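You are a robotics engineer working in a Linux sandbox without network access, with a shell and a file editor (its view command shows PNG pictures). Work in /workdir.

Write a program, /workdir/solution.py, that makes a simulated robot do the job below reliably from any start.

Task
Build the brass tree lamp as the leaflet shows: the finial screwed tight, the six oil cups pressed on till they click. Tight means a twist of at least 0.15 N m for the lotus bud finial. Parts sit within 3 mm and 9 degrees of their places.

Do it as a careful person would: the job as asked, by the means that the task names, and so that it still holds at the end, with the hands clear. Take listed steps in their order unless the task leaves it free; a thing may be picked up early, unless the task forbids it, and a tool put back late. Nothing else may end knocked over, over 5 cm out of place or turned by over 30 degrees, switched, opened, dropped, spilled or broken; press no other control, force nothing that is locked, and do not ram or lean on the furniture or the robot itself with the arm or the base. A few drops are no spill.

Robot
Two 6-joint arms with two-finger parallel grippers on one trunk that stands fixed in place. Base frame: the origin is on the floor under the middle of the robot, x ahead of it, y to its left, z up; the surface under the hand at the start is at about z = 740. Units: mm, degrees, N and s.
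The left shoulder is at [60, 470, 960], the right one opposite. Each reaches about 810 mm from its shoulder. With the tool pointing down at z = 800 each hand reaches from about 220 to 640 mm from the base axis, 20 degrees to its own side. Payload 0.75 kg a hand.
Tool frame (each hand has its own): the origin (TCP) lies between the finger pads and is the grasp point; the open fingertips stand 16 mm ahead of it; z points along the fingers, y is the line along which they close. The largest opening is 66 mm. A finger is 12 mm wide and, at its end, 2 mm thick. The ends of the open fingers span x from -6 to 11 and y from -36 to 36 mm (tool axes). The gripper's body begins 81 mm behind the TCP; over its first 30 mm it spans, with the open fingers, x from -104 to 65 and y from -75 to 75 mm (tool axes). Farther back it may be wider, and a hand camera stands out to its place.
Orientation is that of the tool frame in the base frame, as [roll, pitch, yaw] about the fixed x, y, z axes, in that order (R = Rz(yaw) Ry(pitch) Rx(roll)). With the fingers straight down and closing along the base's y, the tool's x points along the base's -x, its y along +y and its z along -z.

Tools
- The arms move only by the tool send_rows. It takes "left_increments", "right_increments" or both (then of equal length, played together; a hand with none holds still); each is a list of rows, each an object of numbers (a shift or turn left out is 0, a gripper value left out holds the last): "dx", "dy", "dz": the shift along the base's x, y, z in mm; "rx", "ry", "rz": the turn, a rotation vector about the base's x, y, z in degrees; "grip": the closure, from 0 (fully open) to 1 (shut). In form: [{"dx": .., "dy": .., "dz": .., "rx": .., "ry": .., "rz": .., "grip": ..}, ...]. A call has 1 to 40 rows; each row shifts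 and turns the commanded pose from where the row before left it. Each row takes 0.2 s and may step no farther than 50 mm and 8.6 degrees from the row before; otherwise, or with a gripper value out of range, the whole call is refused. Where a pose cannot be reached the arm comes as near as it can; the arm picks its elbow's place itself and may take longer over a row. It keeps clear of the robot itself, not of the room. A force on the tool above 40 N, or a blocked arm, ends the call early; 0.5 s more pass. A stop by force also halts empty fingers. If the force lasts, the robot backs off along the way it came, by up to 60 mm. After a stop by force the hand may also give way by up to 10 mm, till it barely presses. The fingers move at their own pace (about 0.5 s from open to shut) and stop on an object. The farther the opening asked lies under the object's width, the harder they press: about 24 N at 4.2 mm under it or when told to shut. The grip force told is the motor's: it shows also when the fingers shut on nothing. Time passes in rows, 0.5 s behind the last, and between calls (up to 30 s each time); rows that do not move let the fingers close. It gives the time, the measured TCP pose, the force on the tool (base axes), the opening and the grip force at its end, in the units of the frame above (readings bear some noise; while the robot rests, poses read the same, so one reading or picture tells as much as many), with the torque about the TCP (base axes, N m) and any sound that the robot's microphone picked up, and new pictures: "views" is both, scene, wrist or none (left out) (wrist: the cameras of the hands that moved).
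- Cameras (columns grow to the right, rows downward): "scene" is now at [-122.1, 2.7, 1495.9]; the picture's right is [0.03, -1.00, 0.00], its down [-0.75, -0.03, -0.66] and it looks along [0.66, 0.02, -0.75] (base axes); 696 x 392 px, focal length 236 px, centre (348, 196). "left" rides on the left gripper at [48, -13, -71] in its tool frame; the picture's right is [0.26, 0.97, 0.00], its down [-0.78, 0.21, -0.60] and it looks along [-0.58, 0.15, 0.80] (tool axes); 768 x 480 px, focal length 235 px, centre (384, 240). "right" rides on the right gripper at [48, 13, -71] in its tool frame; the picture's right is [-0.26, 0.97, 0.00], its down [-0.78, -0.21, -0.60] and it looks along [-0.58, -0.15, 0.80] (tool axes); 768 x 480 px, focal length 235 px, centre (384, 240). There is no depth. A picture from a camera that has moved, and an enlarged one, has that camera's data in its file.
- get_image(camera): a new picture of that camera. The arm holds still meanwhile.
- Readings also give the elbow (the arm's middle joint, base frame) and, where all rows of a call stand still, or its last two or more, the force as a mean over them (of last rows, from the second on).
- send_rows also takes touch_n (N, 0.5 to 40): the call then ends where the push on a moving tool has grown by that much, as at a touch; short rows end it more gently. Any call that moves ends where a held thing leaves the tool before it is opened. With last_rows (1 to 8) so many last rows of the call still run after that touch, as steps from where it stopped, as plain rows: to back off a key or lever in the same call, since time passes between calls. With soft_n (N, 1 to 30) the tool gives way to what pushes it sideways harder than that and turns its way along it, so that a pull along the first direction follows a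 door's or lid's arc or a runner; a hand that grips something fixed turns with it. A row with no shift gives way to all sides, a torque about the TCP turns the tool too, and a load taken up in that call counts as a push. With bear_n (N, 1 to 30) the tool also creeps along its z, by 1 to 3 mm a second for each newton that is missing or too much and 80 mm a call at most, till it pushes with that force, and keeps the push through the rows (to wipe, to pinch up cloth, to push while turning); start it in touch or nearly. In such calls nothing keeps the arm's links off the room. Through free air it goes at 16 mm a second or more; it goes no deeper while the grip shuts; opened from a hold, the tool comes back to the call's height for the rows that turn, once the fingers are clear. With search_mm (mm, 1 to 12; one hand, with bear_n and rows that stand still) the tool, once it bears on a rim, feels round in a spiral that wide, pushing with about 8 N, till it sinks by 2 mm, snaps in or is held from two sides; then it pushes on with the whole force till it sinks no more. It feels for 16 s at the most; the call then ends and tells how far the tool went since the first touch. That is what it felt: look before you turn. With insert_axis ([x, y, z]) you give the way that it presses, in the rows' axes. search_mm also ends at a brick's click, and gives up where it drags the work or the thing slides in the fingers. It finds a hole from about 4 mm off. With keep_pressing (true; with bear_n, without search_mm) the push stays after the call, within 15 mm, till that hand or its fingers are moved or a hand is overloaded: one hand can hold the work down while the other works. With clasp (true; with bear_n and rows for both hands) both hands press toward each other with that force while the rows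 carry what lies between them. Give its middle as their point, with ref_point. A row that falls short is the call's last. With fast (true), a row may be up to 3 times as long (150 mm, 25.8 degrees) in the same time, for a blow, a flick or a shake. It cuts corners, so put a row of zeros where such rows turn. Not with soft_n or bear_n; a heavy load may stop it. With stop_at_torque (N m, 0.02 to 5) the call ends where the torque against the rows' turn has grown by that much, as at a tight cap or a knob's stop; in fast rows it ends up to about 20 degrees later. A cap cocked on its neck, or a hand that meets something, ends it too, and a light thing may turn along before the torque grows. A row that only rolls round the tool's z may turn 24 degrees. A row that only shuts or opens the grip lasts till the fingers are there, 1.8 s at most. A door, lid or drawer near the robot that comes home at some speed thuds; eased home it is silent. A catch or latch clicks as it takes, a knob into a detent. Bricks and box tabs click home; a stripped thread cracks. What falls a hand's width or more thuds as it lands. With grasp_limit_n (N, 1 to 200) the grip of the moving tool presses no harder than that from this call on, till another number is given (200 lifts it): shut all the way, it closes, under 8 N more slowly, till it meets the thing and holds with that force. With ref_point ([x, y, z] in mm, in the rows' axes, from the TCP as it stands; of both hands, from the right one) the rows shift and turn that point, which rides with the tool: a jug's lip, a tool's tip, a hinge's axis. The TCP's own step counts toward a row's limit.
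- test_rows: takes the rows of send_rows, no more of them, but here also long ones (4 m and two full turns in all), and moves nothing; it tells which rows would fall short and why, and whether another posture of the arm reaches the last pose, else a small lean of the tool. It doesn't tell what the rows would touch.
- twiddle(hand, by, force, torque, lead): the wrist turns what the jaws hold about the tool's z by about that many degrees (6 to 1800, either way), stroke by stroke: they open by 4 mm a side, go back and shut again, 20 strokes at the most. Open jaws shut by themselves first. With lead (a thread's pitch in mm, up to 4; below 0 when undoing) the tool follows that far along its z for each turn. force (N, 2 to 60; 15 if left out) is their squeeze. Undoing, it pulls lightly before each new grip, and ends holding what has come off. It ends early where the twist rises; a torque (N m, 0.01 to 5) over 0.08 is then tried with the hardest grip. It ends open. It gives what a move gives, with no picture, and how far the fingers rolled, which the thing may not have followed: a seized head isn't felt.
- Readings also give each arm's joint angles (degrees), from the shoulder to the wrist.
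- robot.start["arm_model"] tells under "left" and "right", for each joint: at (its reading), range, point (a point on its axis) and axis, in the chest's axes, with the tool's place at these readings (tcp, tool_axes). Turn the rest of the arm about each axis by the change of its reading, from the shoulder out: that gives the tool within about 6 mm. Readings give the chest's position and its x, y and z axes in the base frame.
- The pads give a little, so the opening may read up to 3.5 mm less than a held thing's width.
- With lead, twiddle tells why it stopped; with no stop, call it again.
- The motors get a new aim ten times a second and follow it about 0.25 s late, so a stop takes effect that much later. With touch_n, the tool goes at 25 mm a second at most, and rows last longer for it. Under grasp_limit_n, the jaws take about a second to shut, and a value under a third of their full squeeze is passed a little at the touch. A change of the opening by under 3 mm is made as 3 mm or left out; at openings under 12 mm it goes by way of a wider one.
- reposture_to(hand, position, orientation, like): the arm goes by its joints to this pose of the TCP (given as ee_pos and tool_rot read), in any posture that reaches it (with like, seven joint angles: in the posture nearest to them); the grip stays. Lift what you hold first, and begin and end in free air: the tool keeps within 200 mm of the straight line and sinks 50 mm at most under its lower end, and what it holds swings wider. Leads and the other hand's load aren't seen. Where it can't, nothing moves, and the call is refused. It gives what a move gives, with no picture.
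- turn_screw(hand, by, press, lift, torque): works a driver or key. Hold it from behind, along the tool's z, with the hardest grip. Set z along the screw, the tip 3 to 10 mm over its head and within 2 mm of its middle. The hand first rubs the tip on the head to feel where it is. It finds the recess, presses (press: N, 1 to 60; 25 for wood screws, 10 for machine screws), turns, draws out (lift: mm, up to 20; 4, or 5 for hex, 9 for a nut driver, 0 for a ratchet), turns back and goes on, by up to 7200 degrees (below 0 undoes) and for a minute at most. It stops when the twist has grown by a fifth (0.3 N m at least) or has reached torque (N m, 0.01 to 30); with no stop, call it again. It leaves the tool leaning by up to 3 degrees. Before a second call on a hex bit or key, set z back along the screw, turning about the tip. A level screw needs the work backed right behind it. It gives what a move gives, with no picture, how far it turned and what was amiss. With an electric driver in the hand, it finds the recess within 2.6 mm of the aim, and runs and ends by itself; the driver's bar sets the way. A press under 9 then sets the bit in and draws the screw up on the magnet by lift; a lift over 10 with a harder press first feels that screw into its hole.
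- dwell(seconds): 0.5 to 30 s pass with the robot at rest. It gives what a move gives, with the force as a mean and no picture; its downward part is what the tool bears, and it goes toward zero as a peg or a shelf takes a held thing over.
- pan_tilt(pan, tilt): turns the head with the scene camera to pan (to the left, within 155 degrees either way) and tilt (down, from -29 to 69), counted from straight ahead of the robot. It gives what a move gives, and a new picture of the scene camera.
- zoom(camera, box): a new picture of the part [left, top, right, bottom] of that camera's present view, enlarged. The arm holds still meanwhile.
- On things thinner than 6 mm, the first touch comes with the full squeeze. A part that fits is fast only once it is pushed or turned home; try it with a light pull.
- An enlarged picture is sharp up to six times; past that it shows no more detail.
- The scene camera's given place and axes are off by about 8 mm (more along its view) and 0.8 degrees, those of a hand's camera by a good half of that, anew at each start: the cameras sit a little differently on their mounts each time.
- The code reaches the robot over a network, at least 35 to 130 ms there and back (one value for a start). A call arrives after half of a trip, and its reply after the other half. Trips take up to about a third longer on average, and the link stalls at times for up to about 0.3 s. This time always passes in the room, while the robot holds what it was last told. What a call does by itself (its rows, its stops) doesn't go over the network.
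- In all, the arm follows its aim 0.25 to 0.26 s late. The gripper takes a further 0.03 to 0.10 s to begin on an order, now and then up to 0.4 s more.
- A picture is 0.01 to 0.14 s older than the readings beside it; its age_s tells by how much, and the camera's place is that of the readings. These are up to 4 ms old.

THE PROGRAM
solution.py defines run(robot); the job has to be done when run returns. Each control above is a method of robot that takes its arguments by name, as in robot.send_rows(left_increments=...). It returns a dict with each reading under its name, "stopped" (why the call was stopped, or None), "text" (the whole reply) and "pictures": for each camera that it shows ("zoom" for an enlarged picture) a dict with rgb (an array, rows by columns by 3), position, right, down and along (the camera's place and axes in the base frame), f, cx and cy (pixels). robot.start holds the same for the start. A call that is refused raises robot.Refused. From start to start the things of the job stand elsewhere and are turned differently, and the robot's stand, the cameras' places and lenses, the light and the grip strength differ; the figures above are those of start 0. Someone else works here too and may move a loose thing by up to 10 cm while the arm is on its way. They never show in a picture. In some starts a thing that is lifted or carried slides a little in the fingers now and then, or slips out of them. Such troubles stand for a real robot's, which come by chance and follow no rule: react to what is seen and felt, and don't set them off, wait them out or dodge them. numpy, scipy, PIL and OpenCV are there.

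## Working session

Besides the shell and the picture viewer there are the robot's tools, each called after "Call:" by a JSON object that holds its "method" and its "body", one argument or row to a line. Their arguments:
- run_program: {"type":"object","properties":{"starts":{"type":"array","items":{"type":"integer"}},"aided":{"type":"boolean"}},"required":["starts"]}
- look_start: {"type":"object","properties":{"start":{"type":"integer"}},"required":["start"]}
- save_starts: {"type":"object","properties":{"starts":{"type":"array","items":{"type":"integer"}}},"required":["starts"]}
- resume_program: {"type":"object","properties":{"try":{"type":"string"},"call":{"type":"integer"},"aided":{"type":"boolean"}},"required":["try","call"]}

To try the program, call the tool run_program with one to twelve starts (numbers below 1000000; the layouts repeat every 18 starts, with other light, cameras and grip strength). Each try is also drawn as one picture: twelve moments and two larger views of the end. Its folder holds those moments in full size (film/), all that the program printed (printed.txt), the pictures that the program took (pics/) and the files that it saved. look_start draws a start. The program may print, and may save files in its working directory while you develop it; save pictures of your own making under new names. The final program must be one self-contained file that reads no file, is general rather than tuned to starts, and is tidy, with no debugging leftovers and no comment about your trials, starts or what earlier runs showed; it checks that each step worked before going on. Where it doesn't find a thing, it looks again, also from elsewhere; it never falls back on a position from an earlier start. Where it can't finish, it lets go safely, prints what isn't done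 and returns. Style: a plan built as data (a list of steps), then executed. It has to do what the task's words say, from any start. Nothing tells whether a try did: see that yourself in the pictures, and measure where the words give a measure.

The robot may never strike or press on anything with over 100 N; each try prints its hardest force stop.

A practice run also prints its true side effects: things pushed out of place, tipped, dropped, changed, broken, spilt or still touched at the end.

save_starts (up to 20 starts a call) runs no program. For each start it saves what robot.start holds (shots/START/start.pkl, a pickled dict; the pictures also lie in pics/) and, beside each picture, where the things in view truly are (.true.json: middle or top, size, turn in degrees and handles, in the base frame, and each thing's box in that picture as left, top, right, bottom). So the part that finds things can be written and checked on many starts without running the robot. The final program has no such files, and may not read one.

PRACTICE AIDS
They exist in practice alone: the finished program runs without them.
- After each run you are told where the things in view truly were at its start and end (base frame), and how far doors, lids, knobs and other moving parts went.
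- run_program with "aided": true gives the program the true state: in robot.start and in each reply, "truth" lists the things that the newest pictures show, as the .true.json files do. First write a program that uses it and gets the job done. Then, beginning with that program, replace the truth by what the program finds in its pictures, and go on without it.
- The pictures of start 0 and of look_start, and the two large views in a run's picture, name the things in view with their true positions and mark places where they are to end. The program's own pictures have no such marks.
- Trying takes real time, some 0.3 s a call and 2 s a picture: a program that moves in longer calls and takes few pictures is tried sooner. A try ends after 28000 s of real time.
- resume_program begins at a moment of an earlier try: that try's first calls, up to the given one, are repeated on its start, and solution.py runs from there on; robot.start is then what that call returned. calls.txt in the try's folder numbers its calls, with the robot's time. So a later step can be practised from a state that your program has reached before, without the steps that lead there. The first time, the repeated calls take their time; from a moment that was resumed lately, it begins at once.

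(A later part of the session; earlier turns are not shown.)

```bash
cd /workdir && wc -l src/*.py dev/*.py
```

```text
   154 src/a_core.py
   113 src/b_views.py
   137 src/c_calibration.py
   210 src/d_rig.py
   155 src/e_shapes.py
   226 src/f_fitting.py
   161 src/g_survey.py
   195 src/h_planning.py
   186 src/i_workshop.py
   237 src/j_skills.py
    38 dev/ba0.py
    69 dev/base.py
    40 dev/calposes.py
    17 dev/cam0.py
    56 dev/devtools.py
     3 dev/ed.py
    26 dev/exp1.py
    26 dev/exp10.py
    12 dev/exp2.py
    18 dev/exp3.py
    18 dev/exp4.py
    20 dev/exp5.py
     5 dev/exp6.py
    21 dev/exp7.py
    19 dev/exp8.py
    27 dev/exp9.py
    35 dev/fit0.py
    18 dev/fr0.py
    65 dev/kin0.py
    28 dev/lag0.py
    15 dev/lag1.py
    12 dev/lag2.py
    19 dev/lay.py
    31 dev/proxy.py
    53 dev/sfm0.py
     4 dev/show.py
     8 dev/t1.py
     6 dev/t10.py
     5 dev/t11.py
    14 dev/t12.py
    10 dev/t13.py
     6 dev/t14.py
     4 dev/t15.py
    10 dev/t16.py
     5 dev/t17.py
    10 dev/t18.py
    10 dev/t19.py
    13 dev/t2.py
    16 dev/t20.py
     7 dev/t21.py
    15 dev/t22.py
    12 dev/t23.py
    14 dev/t24.py
    18 dev/t25.py
    12 dev/t26.py
     9 dev/t27.py
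    25 dev/t28.py
    14 dev/t3.py
     9 dev/t4.py
    16 dev/t5.py
    12 dev/t6.py
    15 dev/t7.py
    21 dev/t8.py
     7 dev/t9.py
  2792 total
```

```bash
cd /workdir && cat src/a_core.py src/d_rig.py
```

```text
from collections import Counter, namedtuple
from functools import cached_property, lru_cache
from itertools import islice

import cv2
import numpy as np
from scipy.linalg import block_diag
from scipy.sparse.csgraph import dijkstra
from scipy.spatial import ConvexHull, KDTree
from scipy.spatial.transform import Rotation

HANDS = ("left", "right")
SIDE = {"left": 1, "right": -1}
X, Y, Z = np.eye(3)


class Trouble(Exception):
    """A step did not work out."""


# ---------------------------------------------------------------- poses
# A pose is a 4 x 4 matrix; lengths are in mm and angles in degrees.

def pose(position=(0, 0, 0), rotation=np.eye(3)):
    result = np.eye(4)
    result[:3, :3], result[:3, 3] = rotation, position
    return result


def inverse(frame):
    return pose(-frame[:3, :3].T @ frame[:3, 3], frame[:3, :3].T)


def apply(frame, points):
    return np.asarray(points, float) @ frame[:3, :3].T + frame[:3, 3]


def shifted(frame, by):
    return pose(frame[:3, 3] + by, frame[:3, :3])


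def turned(frame, rotation_vector, about):
    rotation = turn(rotation_vector)
    return pose(about + rotation @ (frame[:3, 3] - about), rotation @ frame[:3, :3])


def turn(rotation_vector):
    return cv2.Rodrigues(np.radians(np.asarray(rotation_vector, float)))[0]


def turn_between(start, end):
    """The rotation vector, in base axes, that takes one pose's axes to the other's."""
    return Rotation.from_matrix(end[:3, :3] @ start[:3, :3].T).as_rotvec(degrees=True)


def length(vector):
    return float(np.linalg.norm(vector))


def unit(vectors):
    return vectors / np.maximum(np.linalg.norm(vectors, axis=-1, keepdims=True), 1e-12)


def angle(first, second):
    return float(np.degrees(np.arccos(np.clip(unit(first) @ unit(second), -1, 1))))


def bearing(vector):
    return float(np.degrees(np.arctan2(vector[1], vector[0])))


def heading(azimuth):
    return turn(Z * azimuth)[:, 0]


def wrap(degrees, period=360):
    return (degrees + period / 2) % period - period / 2


def between(start, end, count):
    """Poses on the straight way from start (left out) to end."""
    shift, rotation = end[:3, 3] - start[:3, 3], turn_between(start, end)
    return [pose(start[:3, 3] + shift * part, turn(rotation * part) @ start[:3, :3])
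            for part in np.arange(1, count + 1) / count]


def tool_axes(azimuth, lean):
    """Fingers that lean from straight down toward the azimuth, with the hand camera beneath."""
    return turn(Z * azimuth) @ turn(-Y * lean) @ np.diag([-1.0, 1.0, -1.0])


# ---------------------------------------------------------------- kinematics

UPPER_ARM, FOREARM, HAND = np.array([60.0, 0.0, 300.0]), 300.0, 199.75
WRIST_TO_TOOL = np.array([[0, 0, 1.0], [0, 1, 0], [-1, 0, 0]])


class Chain:
    """Kinematics of one arm; every joint counts about the +z, +y or +x of its link."""

    def __init__(self, hand, start):
        model = start["arm_model"][hand]
        self.shoulder = np.round(np.add(start["chest position"], model["point"][1]))
        self.signs = np.array([-1, 1, 1, -1, 1, -1.0]) if hand == "left" else np.ones(6)
        self.low, self.high = np.sort(np.delete(model["range"], 2, 0) * self.signs[:, None]).T

    def links(self, q):
        """Elbow point, wrist point and tool pose."""
        base = turn(Z * q[0])
        elbow = self.shoulder + base @ turn(Y * q[1]) @ UPPER_ARM
        forearm = base @ turn(Y * (q[1] + q[2] - 90))
        wrist = elbow + forearm[:, 0] * FOREARM
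        flange = forearm @ turn(X * q[3]) @ turn(Y * q[4]) @ turn(X * q[5])
        return elbow, wrist, pose(wrist + flange[:, 0] * HAND, flange @ WRIST_TO_TOOL)

    def forward(self, q):
        return self.links(q)[2]

    def solutions(self, tool):
        """The two elbow-up postures for a tool pose, or none when it is out of reach."""
        flange = tool[:3, :3] @ WRIST_TO_TOOL.T
        wrist = tool[:3, 3] - flange[:, 0] * HAND - self.shoulder
        out, span, upper = np.hypot(*wrist[:2]), length(wrist), length(UPPER_ARM)
        cosine = (upper ** 2 + span ** 2 - FOREARM ** 2) / (2 * upper * span)
        if abs(cosine) > 1:
            return []
        rise = np.arctan2(wrist[2], out) + np.arccos(cosine)
        droop = -np.degrees(np.arctan2(wrist[2] - upper * np.sin(rise), out - upper * np.cos(rise)))
        shoulder = 90 - np.degrees(rise + np.arctan2(UPPER_ARM[0], UPPER_ARM[2]))
        arm = [bearing(wrist), shoulder, droop + 90 - shoulder]
        rest = (turn(Z * arm[0]) @ turn(Y * droop)).T @ flange
        roll, twist = bearing([-rest[2, 0], rest[1, 0]]), bearing([rest[0, 2], rest[0, 1]])
        bend = angle(rest[:, 0], X)
        return [np.array(arm + [roll, bend, twist]),
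                np.array(arm + [wrap(roll + 180), -bend, wrap(twist + 180)])]

    def nearest(self, tool, q):
        return min(self.solutions(tool), key=lambda other: np.abs(other - q).sum(), default=None)

    def refined(self, q, tool):
        """Joint readings, with their rounding evened out by the reading of the tool's pose."""
        def miss(joints):
            here = self.forward(joints)
            return np.concatenate([(tool - here)[:3, 3] / 0.1, turn_between(here, tool) / 0.05])

        slopes = np.column_stack([miss(q) - miss(q + 0.01 * one) for one in np.eye(6)]) / 0.01
        return q + np.linalg.solve(slopes.T @ slopes + np.eye(6) / 0.05 ** 2, slopes.T @ miss(q))

    def comfortable(self, q):
        """Whether joint angles keep off the limits, the stretched elbow and the wrist's dead point."""
        return bool(np.all(q > self.low + 8) and np.all(q < self.high - 8) and 17 < q[4] < 108 and q[2] > 16)

    def posture(self, tool):
        return next((q for q in self.solutions(tool)[:1] if self.comfortable(q)), None)


# ---------------------------------------------------------------- moving and looking

ROW_KEYS = ("dx", "dy", "dz", "rx", "ry", "rz")
SAG = np.array([0.0, 0.15, 0.3, 0.7, 0.6, 0.0])  # degrees for each N m of weight on a joint
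FRICTION = np.array([0.13, 0.25, 0.05, 0.06, 0.18, 0.15])  # degrees that a joint trails its command
FRICTION_BY_LOAD = np.array([0.0, 0.103, 0.095, 0.15, 0.2, 0.0])
OPEN, LINK_RADIUS = 66.0, 42.0
PAD = np.array([3.0, 0.0, 7.0])  # the middle between the finger pads, in the tool's frame


def along_path(path, marks):
    """Joint angles at fractional indices of a path."""
    return np.column_stack([np.interp(marks, np.arange(len(path)), joint) for joint in np.transpose(path)])


class Arm:
    """One arm's readings, and the commands that make up for its sag and friction."""

    def __init__(self, hand, start):
        self.hand, self.chain = hand, Chain(hand, start)
        self.read(start)
        self.command = self.q - self.sag_and_friction(self.q)[0]

    def read(self, reply):
        axes = Rotation.from_euler("xyz", reply[self.hand + "_tool_rot"], degrees=True).as_matrix()
        told = np.delete(reply[self.hand + "_joint angles"], 2) * self.chain.signs
        self.q = self.chain.refined(told, pose(reply[self.hand + "_ee_pos"], axes))
        self.width = reply[self.hand + "_gripper_width"]

    def sag_and_friction(self, q, push=0.0):
        """How far the joints give under their load, while the tool pushes down by so many newtons."""
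        elbow, wrist, tool = self.chain.links(q)
        shoulder, across = self.chain.shoulder, heading(q[0] + 90)
        masses = ((1, 0.8, shoulder + 0.7 * (elbow - shoulder)), (2, 0.73, elbow + 0.62 * (wrist - elbow)),
                  (4, 0.97, apply(tool, [-15, 0, -117])), (5, -push / 9.81, apply(tool, PAD)))
        along = unit(wrist - elbow)
        joints = ((Z, shoulder), (across, shoulder), (across, elbow), (along, wrist),
                  (turn(along * q[3]) @ across, wrist), (tool[:3, 2], wrist))
        load = np.array([sum(np.cross(place - point, -Z * mass * 0.00981) @ axis
                             for last, mass, place in masses if last >= joint)
                         for joint, (axis, point) in enumerate(joints)])
        return SAG * load, FRICTION + FRICTION_BY_LOAD * np.abs(load)

    def commands(self, path, push):
        """Commands that bring the readings along a path of joint angles."""
        sag, band = self.sag_and_friction(self.q)
        here, play = self.q, np.clip(self.command - self.q + sag, -band, band)
        for q in path:
            sag, band = self.sag_and_friction(q, push)
            here, play = q, np.clip(play + (q - here) * 12, -band, band)
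            yield q - sag + play

    def rows(self, commands):
        aims = [self.chain.forward(q) for q in [self.command] + commands]
        return [dict(zip(ROW_KEYS, np.concatenate([b[:3, 3] - a[:3, 3], turn_between(a, b)]).tolist()))
                for a, b in zip(aims, aims[1:])]

    def learn(self, before):
        """Of the miss that friction can't explain after a move in free air, a part is there to stay."""
        sag, band = self.sag_and_friction(self.q)
        lead = self.command - self.q + sag
        share = np.interp(np.abs(self.q - before).max(), [2, 15], [0.55, 0.9])
        self.command = self.command - share * (lead - np.clip(lead, -band, band))


class Rig:
    """The robot, with poses and pictures put right by the calibration."""

    def __init__(self, robot):
        self.robot, self.heard = robot, ""
        self.arms = {hand: Arm(hand, robot.start) for hand in HANDS}
        self.calibration = Calibration({hand: arm.chain for hand, arm in self.arms.items()})
        self.gains = {camera: white_balance([picture["rgb"]])
                      for camera, picture in robot.start["pictures"].items()}
        self.lenses = {camera: self.view(camera, picture)
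                       for camera, picture in robot.start["pictures"].items()}
        self.mounts = {hand: inverse(arm.chain.forward(arm.q)) @ self.lenses[hand].given
                       for hand, arm in self.arms.items()}

    def call(self, control, **arguments):
        reply = getattr(self.robot, control)(**arguments)
        self.heard += str(reply.get("heard", ""))
        if "left_ee_pos" in reply:
            for arm in self.arms.values():
                arm.read(reply)
        return reply

    def joints(self, hand):
        return self.arms[hand].q + self.calibration.joints[hand]

    def tool(self, hand):
        return self.arms[hand].chain.forward(self.joints(hand))

    def mount(self, hand):
        """The hand camera's pose in the tool's frame."""
        return self.mounts[hand] @ nudge(self.calibration.mounts[hand])

    def view(self, camera, picture):
        q = self.arms[camera].q if camera in HANDS else None
        view = self.calibration.correct(View(camera, picture, self.gains[camera], q))
        view.robot = [body for hand in HANDS for body in self.bodies(hand)]
        return view

    def bodies(self, hand, q=None):
        """The gripper and the links of an arm, as they stand or at given joint angles."""
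        arm = self.arms[hand]
        elbow, wrist, tool = arm.chain.links(self.joints(hand) if q is None else q)
        links = Shape([tube(arm.chain.shoulder, elbow, LINK_RADIUS), tube(elbow, wrist, LINK_RADIUS)], spacing=20.0)
        return [Thing("gripper", tool, gripper(hand, round(arm.width))), Thing("links", np.eye(4), links)]

    def look(self, camera):
        return self.view(camera, self.call("get_image", camera=camera)["pictures"][camera])

    def turn_head(self, pan, tilt):
        self.lenses["scene"] = self.view("scene", self.call("pan_tilt", pan=pan, tilt=tilt)["pictures"]["scene"])

    def lens(self, camera):
        """A view from where the camera is now, to aim with; its picture is an old one."""
        lens = self.lenses[camera]
        lens.robot = [body for hand in HANDS for body in self.bodies(hand)]
        if camera in HANDS:
            lens.frame = self.tool(camera) @ self.mount(camera)
            return lens
        return self.calibration.correct(lens)

    def zoom(self, camera, points, margin):
        """An enlarged picture of these points and a margin round them; None where they are out of sight."""
        lens = self.lens(camera)
        depth, pixels = lens.depth(points).min(), lens.project(points)
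        low, high = pixels.min(axis=0), pixels.max(axis=0)
        if depth < 20 or not lens.inside((low + high) / 2, 5):
            return None
        share = np.clip(((high - low + 2 * margin * lens.focal / depth) / lens.size).max(), 1 / 6, 0.99)
        corner = np.clip((low + high - share * lens.size) / 2, 0, (1 - share) * lens.size)
        box = np.concatenate([corner, corner + share * lens.size]).tolist()
        return self.view(camera, self.call("zoom", camera=camera, box=box)["pictures"]["zoom"])

    def play(self, paths, rest=1, touching=False, push=0.0, **options):
        """Takes the arms along paths of true joint angles, a row for each; returns the last reply."""
        count, commands = max(map(len, paths.values())) + rest, {}
        before = {hand: self.arms[hand].q for hand in paths}
        for hand, path in paths.items():
            path = np.array(list(path) + [path[-1]] * (count - len(path))) - self.calibration.joints[hand]
            commands[hand] = np.array([self.arms[hand].command] + list(self.arms[hand].commands(path, push)))
        longest = np.max([[max(length([row[key] for key in ROW_KEYS[:3]]) / 45,
                               length([row[key] for key in ROW_KEYS[3:]]) / 7.8)
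                           for row in self.arms[hand].rows(list(commands[hand][1:]))] for hand in paths], axis=0)
        marks = np.concatenate([row + np.arange(1, int(size) + 2) / (int(size) + 1) for row, size in enumerate(longest)])
        for first in range(0, len(marks), 40):
            batch = {hand: list(along_path(commands[hand], marks[first:first + 40])) for hand in paths}
            reply = self.call("send_rows", **options,
                              **{hand + "_increments": self.arms[hand].rows(batch[hand]) for hand in paths})
            for hand in paths:
                self.arms[hand].command = self.arms[hand].q if reply["stopped"] else batch[hand][-1]
            if reply["stopped"]:
                return reply
        for hand in paths if rest and not touching and not push else ():
            self.arms[hand].learn(before[hand])
        return reply

    def sweep(self, hand, corners, pace=1.0):
        """Rows along straight lines in joint space, starting and ending gently."""
        corners = np.array([self.joints(hand)] + list(corners))
        fine = np.concatenate([np.linspace(a, b, 20, endpoint=False) for a, b in zip(corners, corners[1:])]
                              + [corners[-1:]])
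        tools = [self.arms[hand].chain.forward(q) for q in fine]
        rows = np.cumsum([1e-9] + [max(length(b[:3, 3] - a[:3, 3]) / 30, length(turn_between(a, b)) / 6.0, 1e-9)
                                   for a, b in zip(tools, tools[1:])]) / pace
        steps = np.ones(int(rows[-1]) + 2)
        steps[[0, -1]] = 0.5
        marks = np.cumsum(steps) / steps.sum() * rows[-1]
        return along_path(fine, np.interp(marks, rows, np.arange(len(fine))))

    def line(self, hand, goal, step=12.0):
        """Rows along the straight line to a tool pose."""
        start, q, path = self.tool(hand), self.joints(hand), []
        count = max(length(goal[:3, 3] - start[:3, 3]) / step, length(turn_between(start, goal)) / 5)
        for tool in between(start, goal, int(count) + 1):
            q = self.arms[hand].chain.nearest(tool, q)
            if q is None:
                raise Trouble("a pose is out of reach")
            path.append(q)
        return path

    def move(self, paths, **options):
        reply = self.play(paths, **options)
        if reply["stopped"]:
            raise Trouble(reply["stopped"])

    def slide(self, hand, goal, step=12.0, **options):
        """Goes straight to a tool pose; returns by how much the tool is off it."""
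        self.move({hand: self.line(hand, goal, step)}, **options)
        if DEBUG: print('     slide',(self.tool(hand)-goal)[:3,3].round(1),turn_between(goal,self.tool(hand)).round(1),options,self.heard[-20:])
        return self.tool(hand)[:3, 3] - goal[:3, 3]

    def settle(self, hand, goal, within=1.0, tries=5):
        """Goes straight to a tool pose, and corrects until the readings are there."""
        for _ in range(tries):
            miss = self.slide(hand, goal, 8.0, rest=2)
            if length(miss * [1, 1, 0.5]) < within and length(turn_between(self.tool(hand), goal)) < 0.4 + within:
                break

    def grip(self, hand, width, **options):
        """Opens or shuts the fingers to a width; returns the opening that they come to."""
        rows = [{"grip": float(np.clip(1 - width / OPEN, 0, 1))}, {"dx": 0.0}]
        if self.call("send_rows", **{hand + "_increments": rows}, **options)["stopped"]:
            self.arms[hand].command = self.arms[hand].q
        return self.arms[hand].width
```

```bash
cd /workdir && cat src/b_views.py src/c_calibration.py src/e_shapes.py
```

```text
# ---------------------------------------------------------------- pictures

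TABLE, MAT = 740.0, 749.0
TABLE_AREA = np.array([[220.0, -620.0], [800.0, 620.0]])


class View:
    """A picture with the camera's pose as read (given) and as calibrated (frame)."""

    def __init__(self, camera, picture, gains, q=None):
        self.camera, self.q, self.robot = camera, q, []
        self.rgb = cv2.transform(np.ascontiguousarray(picture["rgb"], np.uint8), np.diag(gains))
        self.size = np.array(self.rgb.shape[1::-1])
        self.focal, self.centre = picture["f"], np.array([picture["cx"], picture["cy"]])
        axes = np.column_stack([picture["right"], picture["down"], picture["along"]])
        self.given = self.frame = pose(picture["position"], Rotation.from_matrix(axes).as_matrix())

    @property
    def eye(self):
        return self.frame[:3, 3]

    @cached_property
    def brass(self):
        return np.uint8(255 * brassiness(smooth(self.rgb, 0.7)))

    def shows(self, point, radius):
        depth = self.depth(point)
        return depth > 25 and bool(self.inside(self.project(point), -0.5 * radius * self.focal / depth))

    def hides(self, point):
        """Whether the robot stands between the camera and a point."""
        ray = np.linspace(self.eye + 15 * unit(point - self.eye), point, 120)
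        return any(body.shape.distances(apply(inverse(body.frame), ray)).min() < 0 for body in self.robot)

    def depth(self, points):
        return (points - self.eye) @ self.frame[:3, 2]

    def project(self, points):
        local = (points - self.eye) @ self.frame[:3, :3]
        return local[..., :2] / np.maximum(local[..., 2:], 1.0) * self.focal + self.centre

    def rays(self, pixels):
        flat = (pixels - self.centre) / self.focal
        return flat @ self.frame[:3, :2].T + self.frame[:3, 2]

    def hit(self, pixels, height):
        """Where the rays through these pixels meet a level plane."""
        rays = self.rays(pixels)
        return self.eye + rays * ((height - self.eye[2]) / rays[..., 2])[..., None]

    def inside(self, pixels, margin=0):
        return np.all((pixels >= margin) & (pixels <= self.size - margin), axis=-1)

    def sample(self, image, pixels):
        spots = (pixels - 0.5).astype(np.float32)
        return cv2.remap(image, spots[..., 0], spots[..., 1], cv2.INTER_LINEAR)


def smooth(image, sigma):
    return cv2.GaussianBlur(image.astype(np.float32), (0, 0), sigma)


def table_points(step, height):
    rows, columns = np.indices(((TABLE_AREA[1] - TABLE_AREA[0]) / step).astype(int))
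    return np.dstack([TABLE_AREA[0, 0] + rows * step, TABLE_AREA[0, 1] + columns * step,
                      np.full(rows.shape, height)])


def top_view(views, points, coarsest):
    """Colours of the table at a grid of points, blended from the views that show them sharply enough."""
    step = length(points[0, 1, :2] - points[0, 0, :2])
    total, weight = np.zeros(points.shape, np.float32), np.zeros(points.shape[:2], np.float32)
    for view in views:
        pixels = view.project(points)
        offset = points - view.eye
        grain = np.linalg.norm(offset, axis=-1) * view.depth(points) / -offset[..., 2] / view.focal
        good = view.inside(pixels, 2) & (grain > 0) & (grain < coarsest)
        if good.any():
            blur = max(0.3, 0.4 * step / np.median(grain[good]))
            colours = view.sample(smooth(view.rgb, blur), pixels)
            fade = good * np.minimum(pixels, view.size - pixels).min(axis=-1).astype(np.float32)
            total += colours * fade[..., None]
            weight += fade
    return total / np.maximum(weight, 1e-6)[..., None]


def tints(rgb):
    """Logarithms of red over green and of blue over green."""
    logs = np.log(rgb.astype(np.float32) + 2)
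    return logs[..., 0] - logs[..., 1], logs[..., 2] - logs[..., 1]


def white_balance(pictures):
    """Gains that give the felt of the mat the same colour in every camera."""
    pixels = np.concatenate([cv2.blur(rgb, (3, 3))[::3, ::3].reshape(-1, 3) for rgb in pictures])
    red, blue = tints(pixels)
    felt = (red < -0.2) & (blue > -0.6) & (pixels[:, 1] > 35)
    if felt.sum() < 100:
        return np.ones(3, np.float32)
    return np.exp([-0.4 - np.median(red[felt]), 0, -0.32 - np.median(blue[felt])]).astype(np.float32)


def felt_and_wood(rgb):
    red, blue = tints(rgb)
    plain = (blue > -0.62) & (rgb[..., 1] > 20)
    return plain & (red < -0.22), plain & (red > 0.17) & (red > -0.65 * blue)


def grown(mask, pixels):
    size = 2 * int(round(pixels)) + 1
    return cv2.dilate(mask.astype(np.uint8), cv2.getStructuringElement(cv2.MORPH_ELLIPSE, (size, size))) > 0


# ---------------------------------------------------------------- calibration
# The joints read a little off and the cameras sit a little off their mounts. Both are found by
# laying the hand cameras' pictures of the table over those of the scene camera.

JOINT_DOUBT = np.array([1.0, 0.5, 0.5, 3.0, 3.0, 3.0])
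MOUNT_DOUBT = np.array([5.0, 5.0, 7.0, 0.6, 0.6, 0.6])
MATCH_LEVELS = (  # mm a pixel, pixels a patch, pixels searched, what is compared
    (6.0, 24, 12, "colour"), (4.0, 24, 5, "colour"), (2.5, 24, 3, "colour"),
    (1.5, 28, 4, "grain"), (1.2, 32, 2, "grain"))


def nudge(values):
    return pose(values[:3], turn(values[3:]))


def match_image(rgb, kind, allowed):
    """What is compared in a top view, without its slow changes, and where that is valid."""
    felt, wood = felt_and_wood(rgb)
    if kind == "colour":
        red, blue = tints(rgb)
        valid, image = ~grown((np.abs(red) < 0.17) & (blue > -0.25), 1), felt
    else:
        valid, image = allowed & ~grown(~cv2.medianBlur(np.uint8(felt | wood), 3).astype(bool), 4), \
            np.log(rgb.sum(axis=-1) + 10)
    fine, coarse = [smooth(image * valid, sigma) / (smooth(valid, sigma) + 1e-4) for sigma in (0.9, 4)]
    return (fine - coarse) * valid, valid


def patch_shifts(image, valid, reference, reference_valid, patch, reach):
    """For patches of a top view: their middle, their shift to the reference, and its weight."""
    usable = valid & ~grown(~reference_valid, min(reach, 2))
    image = image * usable
    share = cv2.blur(usable.astype(np.float32), (patch, patch), anchor=(0, 0))
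    energy = image ** 2
    for row in range(reach, image.shape[0] - patch - reach, patch * 2 // 3):
        for column in range(reach, image.shape[1] - patch - reach, patch * 2 // 3):
            window = np.s_[row:row + patch, column:column + patch]
            if share[row, column] < 0.4 or energy[window].mean() < 1e-5:
                continue
            around = reference[row - reach:row + patch + reach, column - reach:column + patch + reach]
            norm = cv2.matchTemplate(around ** 2, usable[window].astype(np.float32), cv2.TM_CCORR)
            score = cv2.matchTemplate(around, image[window], cv2.TM_CCORR)
            score /= np.sqrt(np.maximum(norm, 1e-4) * energy[window].sum())
            i, j = np.unravel_index(score.argmax(), score.shape)
            if score[i, j] < 0.6 or not (0 < i < 2 * reach and 0 < j < 2 * reach):
                continue
            s = score[i - 1:i + 2, j - 1:j + 2].astype(float)
            cross = (s[0, 2] + s[2, 0] - s[0, 0] - s[2, 2]) / 4
            sharp, axes = np.linalg.eigh([[2 * s[1, 1] - s[0, 1] - s[2, 1], cross],
                                          [cross, 2 * s[1, 1] - s[1, 0] - s[1, 2]]])
            slope = np.array([s[2, 1] - s[0, 1], s[1, 2] - s[1, 0]]) / 2
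            shift = np.array([i, j]) - reach + axes @ (slope @ axes / np.maximum(sharp, 0.02))
            weight = np.sqrt(np.maximum(sharp - 0.02, 0) * 30 / (1.1 - s[1, 1]))[:, None] * axes.T
            middle = np.indices((patch, patch)).reshape(2, -1) @ energy[window].ravel() / energy[window].sum()
            yield (middle + [row, column]).round().astype(int), shift, weight


class Calibration:
    """Offsets of the joints and of the three cameras."""

    def __init__(self, chains):
        self.chains = chains
        self.joints = {hand: np.zeros(6) for hand in HANDS}
        self.mounts = {camera: np.zeros(6) for camera in HANDS + ("scene",)}

    def tool(self, hand, q):
        """The tool's true pose at these joint readings."""
        return self.chains[hand].forward(q + self.joints[hand])

    def correct(self, view):
        view.frame = view.given @ nudge(self.mounts[view.camera])
        if view.camera in HANDS:
            view.tool = self.tool(view.camera, view.q)
            view.frame = view.tool @ inverse(self.chains[view.camera].forward(view.q)) @ view.frame
        return view

    def fit(self, scene_views, hand_views):
        """Returns, for each hand, how many of its pictures agree closely with the scene camera's."""
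        for step, patch, reach, kind in MATCH_LEVELS:
            points = table_points(step, MAT)
            allowed = np.ones(points.shape[:2], bool)
            if kind == "grain":
                mat = cv2.fillConvexPoly(np.zeros(allowed.shape, np.uint8), cv2.boxPoints(
                    mat_box(top_view(scene_views, points, 4 * step))).round().astype(int), 1) > 0
                points[..., 2] = np.where(mat, MAT, TABLE)
                allowed = ~(grown(mat, 12 / step) & grown(~mat, 6 / step))
            reference = match_image(top_view(scene_views, points, 4 * step), kind, allowed)
            matches = []
            for view in hand_views:
                image = match_image(top_view([view], points, 2.2 * step), kind, allowed)
                found = list(patch_shifts(*image, *reference, patch, reach))
                if found:
                    cells, shifts, weights = map(np.array, zip(*found))
                    spots = points[cells[:, 0], cells[:, 1]]
                    there = spots + np.pad(shifts * step, ((0, 0), (0, 1)))
                    matches.append((view, view.project(spots), scene_views[0].project(there),
                                    spots[:, 2], weights / step))
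            misses = self.solve(scene_views[0], matches, kind == "grain")
            for view in scene_views + hand_views:
                self.correct(view)
            if DEBUG: print(step,kind,[len(m) for m in misses],np.median(np.concatenate(misses)),np.mean(np.concatenate(misses)<2),*self.joints.values(),*self.mounts.values(),sep='\n  ' if DEBUG>1 else ' ')
        return {hand: sum(match[0].camera == hand and (miss < 2).sum() >= 5
                          for match, miss in zip(matches, misses)) for hand in HANDS}

    def solve(self, scene, matches, fine):
        unknowns = list(self.joints.values()) + list(self.mounts.values())
        doubt = np.concatenate([JOINT_DOUBT] * 2 + [MOUNT_DOUBT] * 2 + [MOUNT_DOUBT * 1.5])

        def misses(values):
            for unknown, six in zip(unknowns, values.reshape(-1, 6)):
                unknown[:] = six
            self.correct(scene)
            return [np.einsum("nij,nj->ni", weights, (self.correct(view).hit(pixels, heights)
                                                      - scene.hit(scene_pixels, heights))[:, :2])
                    for view, pixels, scene_pixels, heights, weights in matches]

        values = np.concatenate(unknowns)
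        for tolerance in (30, 15, 8, 5, 3, 2, 2) if not fine else (5, 3, 2, 2):
            miss = np.concatenate(misses(values))
            slopes = np.dstack([np.concatenate(misses(values + 0.01 * one)) - miss
                                for one in np.eye(len(values))]) / 0.01
            trust = (0.3 if fine else 0.03) / (1 + (miss ** 2).sum(axis=1) / tolerance ** 2) ** 2
            normal = np.einsum("n,nia,nib->ab", trust, slopes, slopes, optimize=True) + np.diag(doubt ** -2)
            pull = np.einsum("n,nia,ni->a", trust, slopes, miss, optimize=True) + values / doubt ** 2
            values = values - np.linalg.solve(normal, pull)
        return [np.linalg.norm(miss, axis=1) for miss in misses(values)]


def mat_box(top):
    """The rectangle round the felt in a top view."""
    felt = cv2.morphologyEx(np.uint8(felt_and_wood(top)[0]), cv2.MORPH_OPEN, np.ones((5, 5)))
    _, labels, stats, _ = cv2.connectedComponentsWithStats(felt)
    areas = stats[1:, cv2.CC_STAT_AREA]
    return cv2.minAreaRect(cv2.findNonZero(np.uint8(np.isin(labels, 1 + np.flatnonzero(areas > 0.03 * areas.sum())))))
DEBUG=0


# ---------------------------------------------------------------- shapes
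# Every shape is a set of convex pieces. A part's z runs up the lamp's axis from its underside.

def ring(radius, height, count):
    angles = np.arange(count) * 2 * np.pi / count
    return np.column_stack([radius * np.cos(angles), radius * np.sin(angles), np.full(count, height)])


def lathe(*profile, count=24):
    return np.concatenate([ring(radius, height, count) for radius, height in profile])


def block(xs, ys, zs):
    return np.array([[x, y, z] for x in xs for y in ys for z in zs], float)


def tube(start, end, radius):
    along = unit(np.subtract(end, start))
    across = unit(np.cross(along, X if abs(along[0]) < 0.1 else Y))
    circle = ring(radius, 0, 10)[:, :2] @ np.array([across, np.cross(along, across)])
    return np.concatenate([circle + start, circle + end])


def surface_points(piece, spacing):
    """Points all over a convex piece, about that far apart."""
    points = []
    for a, b, c in piece[ConvexHull(piece).simplices]:
        count = int(2 * max(length(b - a), length(c - a), length(c - b)) / spacing) + 1
        i, j = np.nonzero(np.add.outer(np.arange(count + 1), np.arange(count + 1)) <= count)
        points.append(a + np.outer(i, b - a) / count + np.outer(j, c - a) / count)
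    points = np.concatenate([piece] + points)
    return points[np.unique(np.floor(points / spacing + 0.5), axis=0, return_index=True)[1]]


class Shape:
    def __init__(self, pieces, rests=((0, 0),), rough=0.0, dish=False, spacing=4.0):
        """rests: (pitch, roll) of each way that it can lie; rough: how far lobes and facets stray from it;
        dish: the first piece is open at the top; spacing: of the points on its surface."""
        self.pieces, self.rests, self.rough, self.dish, self.spacing = pieces, rests, rough, dish, spacing
        self.corners = np.concatenate(pieces)
        self.low, self.high = self.corners.min(axis=0), self.corners.max(axis=0)
        self.height = self.high[2]
        self.middle = Z * self.height / 2
        self.radius = np.linalg.norm(self.corners - self.middle, axis=1).max()

    @cached_property
    def points(self):
        sets = [surface_points(piece, self.spacing) for piece in self.pieces]
        if self.dish:
            rim, out = sets[0][:, 2].max(), np.hypot(sets[0][:, 0], sets[0][:, 1])
            sets[0][(sets[0][:, 2] > rim - 0.1) & (out < out.max() - 9), 2] = 2.0
        return np.concatenate(sets + [self.corners])

    @cached_property
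    def face(self):
        """What is sure to look like brass from above: the underside of a dish mirrors the felt."""
        if not self.dish:
            return self
        rim = self.pieces[0][self.pieces[0][:, 2] > 1]
        boss = np.maximum(self.pieces[1], [-np.inf, -np.inf, rim[0, 2]])
        return Shape([np.concatenate([rim, rim - Z]), boss], rough=self.rough)

    @cached_property
    def planes(self):
        sets = [np.unique(ConvexHull(piece).equations.round(4), axis=0) for piece in self.pieces]
        return np.concatenate(sets), np.cumsum([0] + [len(planes) for planes in sets[:-1]])

    def distances(self, points):
        """How far each point is from each piece; a little too small beside edges, negative inside."""
        planes, starts = self.planes
        return np.maximum.reduceat(points @ planes[:, :3].T + planes[:, 3], starts, axis=1)


def cross_arm(reach):
    pieces = [block((-12, 12), (-12, 12), (0, 16))]
    stretch = (reach - 12) / 43.5
    bends = [(12, 10.8), (12 + 9 * stretch, 11.2), (12 + 26 * stretch, 4.1), (reach - 8 * stretch, 3.9),
             (reach, 9)]
    for side in (1, -1):
        pieces += [tube((side * x0, 0, z0), (side * x1, 0, z1), 3.3)
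                   for (x0, z0), (x1, z1) in zip(bends, bends[1:])]
        pieces += [lathe(*profile, count=16) + X * side * reach for profile in (
            ((4.5, 8.5), (10, 13.3), (10, 16)), ((3.3, 16), (3.3, 23.5), (2.2, 25)))]
    return Shape(pieces, ((0, 0), (0, 90), (0, 140)))


PEG_REACH = {"long arm": 103.5, "middle arm": 79.5, "short arm": 55.5}
SHAPES = {
    "foot": Shape([lathe((63, 0), (63, 3), (57, 7.5), (42, 13), count=48), lathe((42, 13), (20, 21)),
                   lathe((20, 21), (13, 28)), lathe((14.5, 28), (14.5, 32))], rough=0.3, spacing=6.0),
    "drip plate": Shape([lathe((48, 0), (56, 11), count=40), lathe((11.7, 2), (11.7, 18))],
                        ((0, 0), (175, 0)), rough=1.8, dish=True),
    "bead": Shape([lathe((10.8, 0), (11.8, 0.8), (11.8, 3), (10.2, 5)),
                   lathe((10.2, 5), (13.4, 8.8), (13.4, 17.2), (10.2, 21)),
                   lathe((10.2, 21), (11.8, 23), (11.8, 25.2), (10.8, 26))], ((0, 0), (90, 0))),
    "top bowl": Shape([np.concatenate([lathe((25.5, 0)), lathe((33.8 + 2.3 * np.cos(np.arange(40) * np.pi / 4), 12),
                                                               count=40)]), lathe((11.2, 2), (11.2, 16))],
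                      ((0, 0), (173, 0)), rough=0.4, dish=True),
    "finial": Shape([lathe((11.2, 0), (11.2, 3), (8, 5.3)),
                     lathe((8, 5.3), (13.2, 13), (13.2, 25), (2.8, 39)),
                     lathe((2.8, 39), (0.8, 46))], ((90, 0), (120, 0), (0, 0)), rough=0.2),
    "cup": Shape([lathe((11, 0), (11, 1.7), (7.5, 5)), lathe((7.5, 5), (7.5, 9)),
                  lathe((7.5, 9), (15.8, 14.3), (17.8, 17.5), (18.7, 21.5), (18.7, 27.2))],
                 ((0, 0), (70, 0), (180, 0)), rough=0.2),
    **{kind: cross_arm(reach) for kind, reach in PEG_REACH.items()}}
ROD_HALF, ROD_SHOULDER, STUD_RADIUS, ROD_TOP = 4.5, 211.0, 2.9, 230.0
ROD = Shape([block((-ROD_HALF, ROD_HALF), (-ROD_HALF, ROD_HALF), (32, ROD_SHOULDER)),
             lathe((STUD_RADIUS, ROD_SHOULDER), (STUD_RADIUS, ROD_TOP), count=12)])
FINGER_SECTIONS = (  # z, x from and to, inner and outer face beyond half the opening
    (16, -1, 9, 0, 2.5), (-30, -19, 17, 4.5, 24), (-50, -28, 27, 6.5, 30), (-74, -22, 22, 7, 30))


@lru_cache(maxsize=None)
def gripper(hand, width):
    """The fingers (the first four pieces), rail, motor, camera mounts and wrist, in the tool's frame."""
    pieces = []
    for side in (1, -1):
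        sections = [block((x0, x1), (side * (width / 2 + inner), side * (width / 2 + outer)), (z,))
                    for z, x0, x1, inner, outer in FINGER_SECTIONS]
        pieces += [np.concatenate(sections[:2]), np.concatenate(sections[1:])]
    outline = [(-40, -113), (-60, -110), (-100, -93), (-111, -97), (-119, -119), (-78, -140), (-40, -135)]
    cube = [(42, -83), (56, -69), (66, -82), (49, -95)]
    return Shape(pieces + [
        np.concatenate([block((-18, 22), (-76, 76), (-72,)), block((-30, 30), (-76, 76), (-96, -104))]),
        block((-41, 22), (-30, 30), (-85, -205)),
        np.array([[x, y, z] for x, z in outline for y in (-25, 25)], float),
        np.array([[x, -SIDE[hand] * y, z] for x, z in cube + [(20, -84), (20, -91)] for y in (2, 25)], float)],
                 spacing=14.0)


class Thing:
    """A shape at a pose."""

    def __init__(self, kind, frame, shape=None):
        self.kind, self.frame, self.shape = kind, frame, shape or SHAPES[kind]

    @property
    def middle(self):
        return apply(self.frame, self.shape.middle)

    @property
    def tilt(self):
        return angle(self.frame[:3, 2], Z)

    @property
    def face(self):
        return Thing(self.kind, self.frame, self.shape.face) if self.tilt < 90 else self

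    def corners(self):
        return apply(self.frame, self.shape.corners)

    def points(self):
        return apply(self.frame, self.shape.points)
```

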